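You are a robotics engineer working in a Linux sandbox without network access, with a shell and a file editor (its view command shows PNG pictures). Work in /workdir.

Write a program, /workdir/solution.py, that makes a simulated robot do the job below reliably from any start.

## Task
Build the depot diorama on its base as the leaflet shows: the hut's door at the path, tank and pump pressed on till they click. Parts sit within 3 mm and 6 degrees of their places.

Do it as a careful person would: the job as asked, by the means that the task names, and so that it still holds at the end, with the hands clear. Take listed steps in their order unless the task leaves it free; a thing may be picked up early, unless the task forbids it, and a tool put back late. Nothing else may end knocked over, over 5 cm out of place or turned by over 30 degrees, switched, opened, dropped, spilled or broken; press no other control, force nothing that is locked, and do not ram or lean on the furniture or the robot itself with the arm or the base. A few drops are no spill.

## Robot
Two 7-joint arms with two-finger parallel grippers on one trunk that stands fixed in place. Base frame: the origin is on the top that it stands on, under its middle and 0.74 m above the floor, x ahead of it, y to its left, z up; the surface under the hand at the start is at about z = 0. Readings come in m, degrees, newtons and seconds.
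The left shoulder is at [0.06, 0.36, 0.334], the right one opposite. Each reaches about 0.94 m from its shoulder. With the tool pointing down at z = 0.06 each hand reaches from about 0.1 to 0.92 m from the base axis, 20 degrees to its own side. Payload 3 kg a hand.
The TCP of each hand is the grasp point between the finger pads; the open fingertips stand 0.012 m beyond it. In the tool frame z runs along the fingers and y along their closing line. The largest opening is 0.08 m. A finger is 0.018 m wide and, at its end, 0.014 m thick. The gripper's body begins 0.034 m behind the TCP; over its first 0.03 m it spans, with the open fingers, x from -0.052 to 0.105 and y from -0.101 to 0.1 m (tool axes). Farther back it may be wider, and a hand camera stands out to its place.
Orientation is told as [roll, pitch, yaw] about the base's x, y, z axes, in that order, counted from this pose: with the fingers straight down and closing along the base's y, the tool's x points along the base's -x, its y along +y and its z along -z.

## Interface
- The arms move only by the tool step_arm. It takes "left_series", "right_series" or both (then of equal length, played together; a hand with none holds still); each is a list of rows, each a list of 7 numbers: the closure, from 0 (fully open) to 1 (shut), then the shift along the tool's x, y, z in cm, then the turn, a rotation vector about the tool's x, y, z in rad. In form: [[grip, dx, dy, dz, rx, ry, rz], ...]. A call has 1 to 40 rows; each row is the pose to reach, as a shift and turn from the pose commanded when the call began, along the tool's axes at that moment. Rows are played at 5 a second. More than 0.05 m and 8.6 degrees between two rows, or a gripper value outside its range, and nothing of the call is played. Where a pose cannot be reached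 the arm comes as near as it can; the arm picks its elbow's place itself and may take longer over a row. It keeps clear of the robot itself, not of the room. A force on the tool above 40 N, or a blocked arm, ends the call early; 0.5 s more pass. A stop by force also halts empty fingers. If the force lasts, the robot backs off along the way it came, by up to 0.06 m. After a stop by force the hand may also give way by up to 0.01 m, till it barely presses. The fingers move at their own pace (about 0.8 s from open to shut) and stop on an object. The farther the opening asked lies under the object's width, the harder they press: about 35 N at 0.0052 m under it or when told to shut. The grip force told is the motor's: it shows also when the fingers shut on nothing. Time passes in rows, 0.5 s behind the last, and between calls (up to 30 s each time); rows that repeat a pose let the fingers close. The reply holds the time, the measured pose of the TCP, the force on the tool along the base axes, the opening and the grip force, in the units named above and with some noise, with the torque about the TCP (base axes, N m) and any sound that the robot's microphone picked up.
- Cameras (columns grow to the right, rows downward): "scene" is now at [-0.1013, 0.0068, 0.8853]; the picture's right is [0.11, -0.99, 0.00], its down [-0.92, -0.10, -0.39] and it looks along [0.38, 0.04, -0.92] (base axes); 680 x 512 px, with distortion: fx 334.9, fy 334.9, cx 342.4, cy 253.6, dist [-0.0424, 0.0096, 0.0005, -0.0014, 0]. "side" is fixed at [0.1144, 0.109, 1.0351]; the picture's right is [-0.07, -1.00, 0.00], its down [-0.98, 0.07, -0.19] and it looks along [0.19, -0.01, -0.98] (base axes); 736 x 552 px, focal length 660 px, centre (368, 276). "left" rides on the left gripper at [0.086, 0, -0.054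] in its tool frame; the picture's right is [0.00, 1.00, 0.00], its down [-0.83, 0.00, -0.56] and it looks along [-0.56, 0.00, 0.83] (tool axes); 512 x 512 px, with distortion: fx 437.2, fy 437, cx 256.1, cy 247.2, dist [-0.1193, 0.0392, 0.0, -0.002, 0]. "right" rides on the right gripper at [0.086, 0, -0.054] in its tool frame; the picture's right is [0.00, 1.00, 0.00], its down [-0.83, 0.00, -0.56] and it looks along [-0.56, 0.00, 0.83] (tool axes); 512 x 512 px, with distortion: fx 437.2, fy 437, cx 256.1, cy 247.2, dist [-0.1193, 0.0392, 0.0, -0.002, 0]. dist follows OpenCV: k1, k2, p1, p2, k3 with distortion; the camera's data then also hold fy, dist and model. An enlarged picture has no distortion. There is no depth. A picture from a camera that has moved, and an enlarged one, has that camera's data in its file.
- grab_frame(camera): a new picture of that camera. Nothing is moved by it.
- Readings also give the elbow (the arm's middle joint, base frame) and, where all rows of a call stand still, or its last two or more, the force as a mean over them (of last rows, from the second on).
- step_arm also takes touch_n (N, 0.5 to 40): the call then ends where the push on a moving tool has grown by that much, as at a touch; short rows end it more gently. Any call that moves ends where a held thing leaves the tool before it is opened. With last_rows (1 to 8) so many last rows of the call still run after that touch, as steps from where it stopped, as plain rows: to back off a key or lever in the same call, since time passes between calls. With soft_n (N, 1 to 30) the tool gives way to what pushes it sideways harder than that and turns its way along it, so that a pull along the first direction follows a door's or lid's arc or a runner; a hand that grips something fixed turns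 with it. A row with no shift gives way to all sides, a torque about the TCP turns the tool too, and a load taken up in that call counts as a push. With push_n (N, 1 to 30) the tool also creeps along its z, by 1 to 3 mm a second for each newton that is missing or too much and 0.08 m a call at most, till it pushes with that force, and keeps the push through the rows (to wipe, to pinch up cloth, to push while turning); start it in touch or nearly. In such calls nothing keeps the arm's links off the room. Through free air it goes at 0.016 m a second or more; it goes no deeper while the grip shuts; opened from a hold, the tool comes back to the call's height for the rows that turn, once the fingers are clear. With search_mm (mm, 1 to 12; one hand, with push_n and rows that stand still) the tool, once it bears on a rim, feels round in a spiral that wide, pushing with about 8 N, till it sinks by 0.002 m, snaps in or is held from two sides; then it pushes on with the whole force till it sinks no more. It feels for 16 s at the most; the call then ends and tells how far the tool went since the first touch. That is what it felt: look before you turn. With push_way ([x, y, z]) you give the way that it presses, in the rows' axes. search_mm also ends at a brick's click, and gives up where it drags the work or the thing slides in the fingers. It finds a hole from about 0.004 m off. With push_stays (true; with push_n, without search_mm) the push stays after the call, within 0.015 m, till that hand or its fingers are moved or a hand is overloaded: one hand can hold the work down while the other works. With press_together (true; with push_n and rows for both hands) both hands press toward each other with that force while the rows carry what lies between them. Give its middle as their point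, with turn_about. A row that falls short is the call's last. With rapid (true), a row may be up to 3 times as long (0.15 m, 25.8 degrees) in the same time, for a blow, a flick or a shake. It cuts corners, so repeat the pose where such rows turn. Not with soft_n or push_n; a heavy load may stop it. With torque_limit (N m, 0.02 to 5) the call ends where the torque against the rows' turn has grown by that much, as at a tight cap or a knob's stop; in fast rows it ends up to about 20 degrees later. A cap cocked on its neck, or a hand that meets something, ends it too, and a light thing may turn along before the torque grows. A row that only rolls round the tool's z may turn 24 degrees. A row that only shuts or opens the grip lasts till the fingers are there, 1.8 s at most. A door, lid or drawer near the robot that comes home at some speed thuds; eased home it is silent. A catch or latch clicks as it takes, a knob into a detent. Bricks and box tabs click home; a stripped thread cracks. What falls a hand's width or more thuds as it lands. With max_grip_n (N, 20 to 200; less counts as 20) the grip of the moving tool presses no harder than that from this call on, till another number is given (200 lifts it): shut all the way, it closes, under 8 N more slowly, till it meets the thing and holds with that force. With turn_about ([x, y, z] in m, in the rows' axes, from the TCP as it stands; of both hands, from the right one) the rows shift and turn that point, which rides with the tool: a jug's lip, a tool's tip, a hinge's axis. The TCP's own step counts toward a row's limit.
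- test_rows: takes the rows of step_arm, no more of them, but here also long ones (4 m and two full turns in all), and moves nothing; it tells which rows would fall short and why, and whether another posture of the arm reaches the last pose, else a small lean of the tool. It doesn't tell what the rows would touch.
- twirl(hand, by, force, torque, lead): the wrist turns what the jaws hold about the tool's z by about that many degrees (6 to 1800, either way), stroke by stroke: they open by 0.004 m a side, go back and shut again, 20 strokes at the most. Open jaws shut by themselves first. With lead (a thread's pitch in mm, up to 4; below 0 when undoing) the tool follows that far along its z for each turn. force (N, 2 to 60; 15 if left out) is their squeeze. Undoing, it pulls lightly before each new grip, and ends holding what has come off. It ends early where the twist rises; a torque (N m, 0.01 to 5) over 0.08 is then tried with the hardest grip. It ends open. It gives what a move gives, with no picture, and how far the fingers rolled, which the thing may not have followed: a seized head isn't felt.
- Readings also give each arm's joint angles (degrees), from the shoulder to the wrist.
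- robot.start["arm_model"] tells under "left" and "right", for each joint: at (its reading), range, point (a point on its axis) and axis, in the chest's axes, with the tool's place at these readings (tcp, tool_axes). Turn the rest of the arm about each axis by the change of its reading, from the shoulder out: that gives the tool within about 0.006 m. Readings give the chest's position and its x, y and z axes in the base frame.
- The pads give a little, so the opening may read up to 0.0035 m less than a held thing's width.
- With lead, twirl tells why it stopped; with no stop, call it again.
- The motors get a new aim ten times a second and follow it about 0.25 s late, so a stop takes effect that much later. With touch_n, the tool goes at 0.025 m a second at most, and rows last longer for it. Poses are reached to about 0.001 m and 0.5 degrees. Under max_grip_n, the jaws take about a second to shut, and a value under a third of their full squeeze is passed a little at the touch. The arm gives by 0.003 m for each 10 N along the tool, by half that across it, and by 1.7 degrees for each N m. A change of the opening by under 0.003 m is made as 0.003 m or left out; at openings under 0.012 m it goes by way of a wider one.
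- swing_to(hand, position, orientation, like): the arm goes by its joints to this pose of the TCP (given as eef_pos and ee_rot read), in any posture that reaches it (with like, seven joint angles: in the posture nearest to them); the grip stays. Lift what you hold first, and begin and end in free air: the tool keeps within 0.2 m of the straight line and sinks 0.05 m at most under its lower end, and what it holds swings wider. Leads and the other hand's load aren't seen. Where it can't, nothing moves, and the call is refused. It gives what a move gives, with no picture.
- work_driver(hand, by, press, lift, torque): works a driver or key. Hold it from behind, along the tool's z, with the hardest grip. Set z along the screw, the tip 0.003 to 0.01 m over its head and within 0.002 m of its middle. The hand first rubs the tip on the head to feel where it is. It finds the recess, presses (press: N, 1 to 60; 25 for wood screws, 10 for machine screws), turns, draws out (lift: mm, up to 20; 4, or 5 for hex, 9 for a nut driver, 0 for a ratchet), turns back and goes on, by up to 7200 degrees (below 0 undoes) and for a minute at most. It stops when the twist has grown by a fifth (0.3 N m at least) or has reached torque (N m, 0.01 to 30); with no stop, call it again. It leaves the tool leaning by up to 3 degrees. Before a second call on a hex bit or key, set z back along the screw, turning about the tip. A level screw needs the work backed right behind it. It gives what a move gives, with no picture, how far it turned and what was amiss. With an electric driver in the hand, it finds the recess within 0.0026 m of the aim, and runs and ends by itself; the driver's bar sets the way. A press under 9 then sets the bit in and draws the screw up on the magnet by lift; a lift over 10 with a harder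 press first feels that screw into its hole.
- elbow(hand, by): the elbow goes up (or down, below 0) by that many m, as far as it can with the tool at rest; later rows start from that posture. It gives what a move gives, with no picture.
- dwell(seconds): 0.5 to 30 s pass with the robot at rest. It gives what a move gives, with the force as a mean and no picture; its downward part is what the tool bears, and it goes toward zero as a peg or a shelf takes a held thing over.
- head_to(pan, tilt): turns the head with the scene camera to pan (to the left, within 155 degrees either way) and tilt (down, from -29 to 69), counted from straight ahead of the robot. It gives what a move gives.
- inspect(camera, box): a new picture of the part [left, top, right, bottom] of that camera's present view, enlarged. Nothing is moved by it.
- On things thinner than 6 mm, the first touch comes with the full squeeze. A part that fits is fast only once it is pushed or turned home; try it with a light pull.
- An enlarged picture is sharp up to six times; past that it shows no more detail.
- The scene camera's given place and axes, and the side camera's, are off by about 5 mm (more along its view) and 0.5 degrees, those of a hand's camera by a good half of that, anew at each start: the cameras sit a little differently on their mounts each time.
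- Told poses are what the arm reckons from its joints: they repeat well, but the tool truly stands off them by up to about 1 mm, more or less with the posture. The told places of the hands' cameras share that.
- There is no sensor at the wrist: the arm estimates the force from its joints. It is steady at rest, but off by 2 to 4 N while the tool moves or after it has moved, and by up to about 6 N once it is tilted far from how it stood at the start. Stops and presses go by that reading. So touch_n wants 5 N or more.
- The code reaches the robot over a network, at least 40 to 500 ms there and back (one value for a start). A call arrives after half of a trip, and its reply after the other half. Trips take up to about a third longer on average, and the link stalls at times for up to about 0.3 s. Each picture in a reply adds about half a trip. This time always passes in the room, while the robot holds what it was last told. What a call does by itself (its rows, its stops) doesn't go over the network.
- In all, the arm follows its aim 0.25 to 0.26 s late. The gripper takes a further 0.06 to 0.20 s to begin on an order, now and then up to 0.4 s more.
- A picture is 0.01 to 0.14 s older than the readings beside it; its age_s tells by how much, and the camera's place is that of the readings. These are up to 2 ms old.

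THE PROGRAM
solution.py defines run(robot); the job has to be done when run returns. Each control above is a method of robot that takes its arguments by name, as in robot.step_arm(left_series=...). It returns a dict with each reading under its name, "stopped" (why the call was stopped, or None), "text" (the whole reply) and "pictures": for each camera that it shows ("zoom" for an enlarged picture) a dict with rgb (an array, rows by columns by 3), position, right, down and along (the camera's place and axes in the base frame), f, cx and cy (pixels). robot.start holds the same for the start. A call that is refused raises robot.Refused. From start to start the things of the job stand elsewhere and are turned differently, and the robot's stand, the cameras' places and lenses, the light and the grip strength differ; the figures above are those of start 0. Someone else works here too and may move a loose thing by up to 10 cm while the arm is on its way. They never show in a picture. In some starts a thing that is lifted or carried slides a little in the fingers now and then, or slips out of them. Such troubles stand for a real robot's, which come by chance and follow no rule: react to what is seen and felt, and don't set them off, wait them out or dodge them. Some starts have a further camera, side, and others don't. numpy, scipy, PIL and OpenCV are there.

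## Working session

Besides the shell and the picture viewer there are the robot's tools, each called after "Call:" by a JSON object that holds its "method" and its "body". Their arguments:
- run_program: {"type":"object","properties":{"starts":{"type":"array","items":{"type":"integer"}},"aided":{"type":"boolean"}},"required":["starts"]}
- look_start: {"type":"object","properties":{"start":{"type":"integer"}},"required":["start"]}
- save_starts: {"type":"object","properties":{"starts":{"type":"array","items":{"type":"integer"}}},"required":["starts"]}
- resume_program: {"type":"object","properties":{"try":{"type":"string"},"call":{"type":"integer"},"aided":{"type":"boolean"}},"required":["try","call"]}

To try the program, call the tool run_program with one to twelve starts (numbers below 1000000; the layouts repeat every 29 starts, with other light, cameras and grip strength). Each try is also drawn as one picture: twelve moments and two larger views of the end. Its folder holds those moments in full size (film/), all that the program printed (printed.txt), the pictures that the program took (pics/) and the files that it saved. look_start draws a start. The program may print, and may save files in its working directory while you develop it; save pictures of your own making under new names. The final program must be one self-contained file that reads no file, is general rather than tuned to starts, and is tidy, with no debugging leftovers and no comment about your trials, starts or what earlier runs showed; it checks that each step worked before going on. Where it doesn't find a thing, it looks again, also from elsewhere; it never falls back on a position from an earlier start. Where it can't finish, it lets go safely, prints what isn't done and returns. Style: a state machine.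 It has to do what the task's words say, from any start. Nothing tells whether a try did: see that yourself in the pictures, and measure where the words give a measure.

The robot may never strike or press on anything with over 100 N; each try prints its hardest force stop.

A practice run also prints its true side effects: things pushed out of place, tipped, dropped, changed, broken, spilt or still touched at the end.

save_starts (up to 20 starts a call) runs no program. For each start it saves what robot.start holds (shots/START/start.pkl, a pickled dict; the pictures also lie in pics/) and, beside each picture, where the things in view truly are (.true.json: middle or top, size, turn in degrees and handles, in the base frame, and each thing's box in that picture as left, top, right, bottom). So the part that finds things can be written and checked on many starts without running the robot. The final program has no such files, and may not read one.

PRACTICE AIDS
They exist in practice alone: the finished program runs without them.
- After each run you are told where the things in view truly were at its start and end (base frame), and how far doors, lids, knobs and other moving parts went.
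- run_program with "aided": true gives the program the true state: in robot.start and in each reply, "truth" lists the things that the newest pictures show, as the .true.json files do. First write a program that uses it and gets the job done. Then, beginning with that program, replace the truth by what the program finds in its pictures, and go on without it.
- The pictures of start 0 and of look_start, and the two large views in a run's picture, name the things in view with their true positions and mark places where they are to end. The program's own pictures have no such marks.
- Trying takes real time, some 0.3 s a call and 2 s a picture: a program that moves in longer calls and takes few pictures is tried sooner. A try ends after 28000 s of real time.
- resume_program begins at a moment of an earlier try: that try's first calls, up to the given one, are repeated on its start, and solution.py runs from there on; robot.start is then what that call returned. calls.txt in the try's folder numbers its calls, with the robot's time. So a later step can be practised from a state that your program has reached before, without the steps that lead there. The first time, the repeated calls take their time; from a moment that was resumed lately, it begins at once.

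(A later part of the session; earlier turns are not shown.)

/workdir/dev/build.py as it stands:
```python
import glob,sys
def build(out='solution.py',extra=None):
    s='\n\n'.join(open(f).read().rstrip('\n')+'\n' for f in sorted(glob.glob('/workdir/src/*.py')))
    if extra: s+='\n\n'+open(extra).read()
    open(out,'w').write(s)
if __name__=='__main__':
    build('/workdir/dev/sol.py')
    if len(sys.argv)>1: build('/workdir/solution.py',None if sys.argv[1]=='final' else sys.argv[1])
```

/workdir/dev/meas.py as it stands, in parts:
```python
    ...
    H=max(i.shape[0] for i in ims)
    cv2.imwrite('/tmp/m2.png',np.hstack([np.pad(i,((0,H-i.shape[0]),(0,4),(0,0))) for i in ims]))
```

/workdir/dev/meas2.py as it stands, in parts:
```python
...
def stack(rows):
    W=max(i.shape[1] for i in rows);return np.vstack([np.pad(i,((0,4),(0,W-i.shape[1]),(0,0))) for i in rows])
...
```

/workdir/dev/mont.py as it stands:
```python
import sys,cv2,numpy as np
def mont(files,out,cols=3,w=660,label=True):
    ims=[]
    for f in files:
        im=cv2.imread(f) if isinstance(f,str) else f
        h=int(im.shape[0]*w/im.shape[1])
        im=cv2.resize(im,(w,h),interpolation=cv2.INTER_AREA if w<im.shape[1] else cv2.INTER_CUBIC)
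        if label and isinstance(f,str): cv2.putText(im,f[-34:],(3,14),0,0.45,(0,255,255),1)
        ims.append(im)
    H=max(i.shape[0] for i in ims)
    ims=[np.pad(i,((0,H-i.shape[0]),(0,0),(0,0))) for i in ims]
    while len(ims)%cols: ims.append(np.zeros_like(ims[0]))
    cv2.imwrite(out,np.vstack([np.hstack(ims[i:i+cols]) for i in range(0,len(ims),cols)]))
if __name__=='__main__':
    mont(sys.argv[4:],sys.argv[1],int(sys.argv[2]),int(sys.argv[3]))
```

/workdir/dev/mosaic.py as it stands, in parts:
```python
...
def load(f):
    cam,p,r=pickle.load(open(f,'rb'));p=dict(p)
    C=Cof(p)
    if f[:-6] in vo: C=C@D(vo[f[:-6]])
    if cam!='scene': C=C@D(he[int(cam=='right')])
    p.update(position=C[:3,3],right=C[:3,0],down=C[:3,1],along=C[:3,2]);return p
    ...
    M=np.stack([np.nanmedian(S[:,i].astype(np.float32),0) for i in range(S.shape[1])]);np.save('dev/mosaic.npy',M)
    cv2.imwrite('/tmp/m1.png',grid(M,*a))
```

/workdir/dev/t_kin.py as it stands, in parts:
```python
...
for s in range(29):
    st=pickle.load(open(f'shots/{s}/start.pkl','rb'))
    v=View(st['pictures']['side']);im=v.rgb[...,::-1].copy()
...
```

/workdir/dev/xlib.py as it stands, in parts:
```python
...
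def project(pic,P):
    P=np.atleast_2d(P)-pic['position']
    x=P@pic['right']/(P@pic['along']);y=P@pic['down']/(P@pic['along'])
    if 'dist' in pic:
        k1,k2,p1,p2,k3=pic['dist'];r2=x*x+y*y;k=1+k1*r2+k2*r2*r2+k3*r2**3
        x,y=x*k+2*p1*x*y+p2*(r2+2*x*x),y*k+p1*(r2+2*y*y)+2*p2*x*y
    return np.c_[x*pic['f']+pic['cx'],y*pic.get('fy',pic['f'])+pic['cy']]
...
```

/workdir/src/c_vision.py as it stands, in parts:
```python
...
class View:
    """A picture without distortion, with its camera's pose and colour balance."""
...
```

View /workdir/start0/pics/000_scene.png

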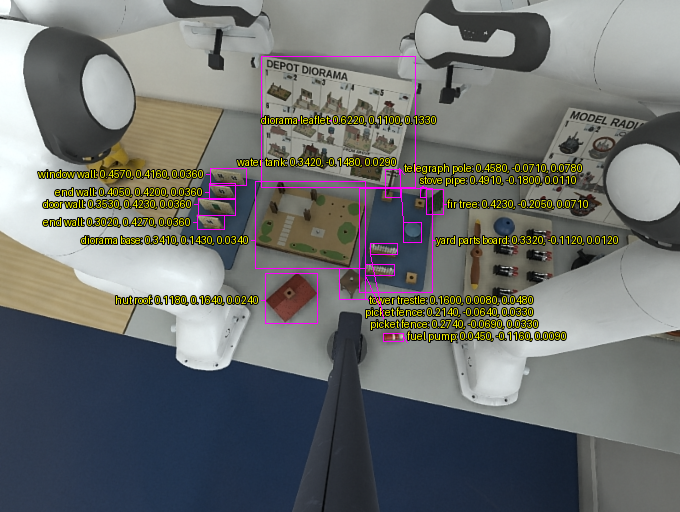

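View /workdir/start0/pics/000_side.png

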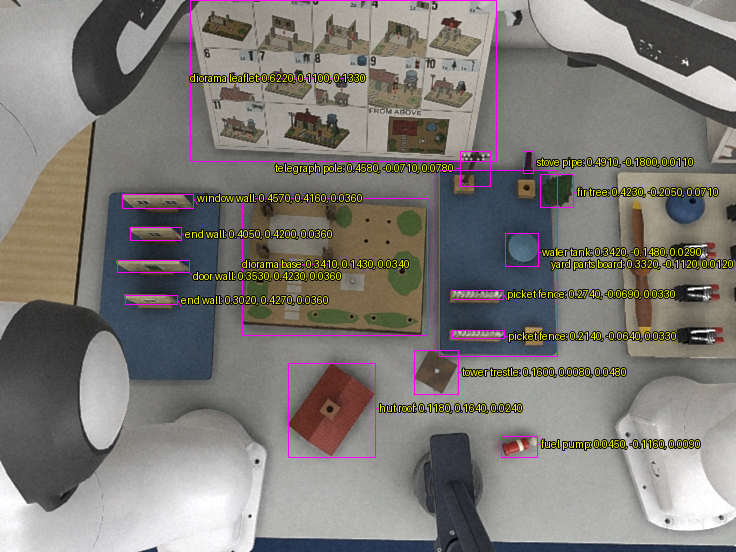

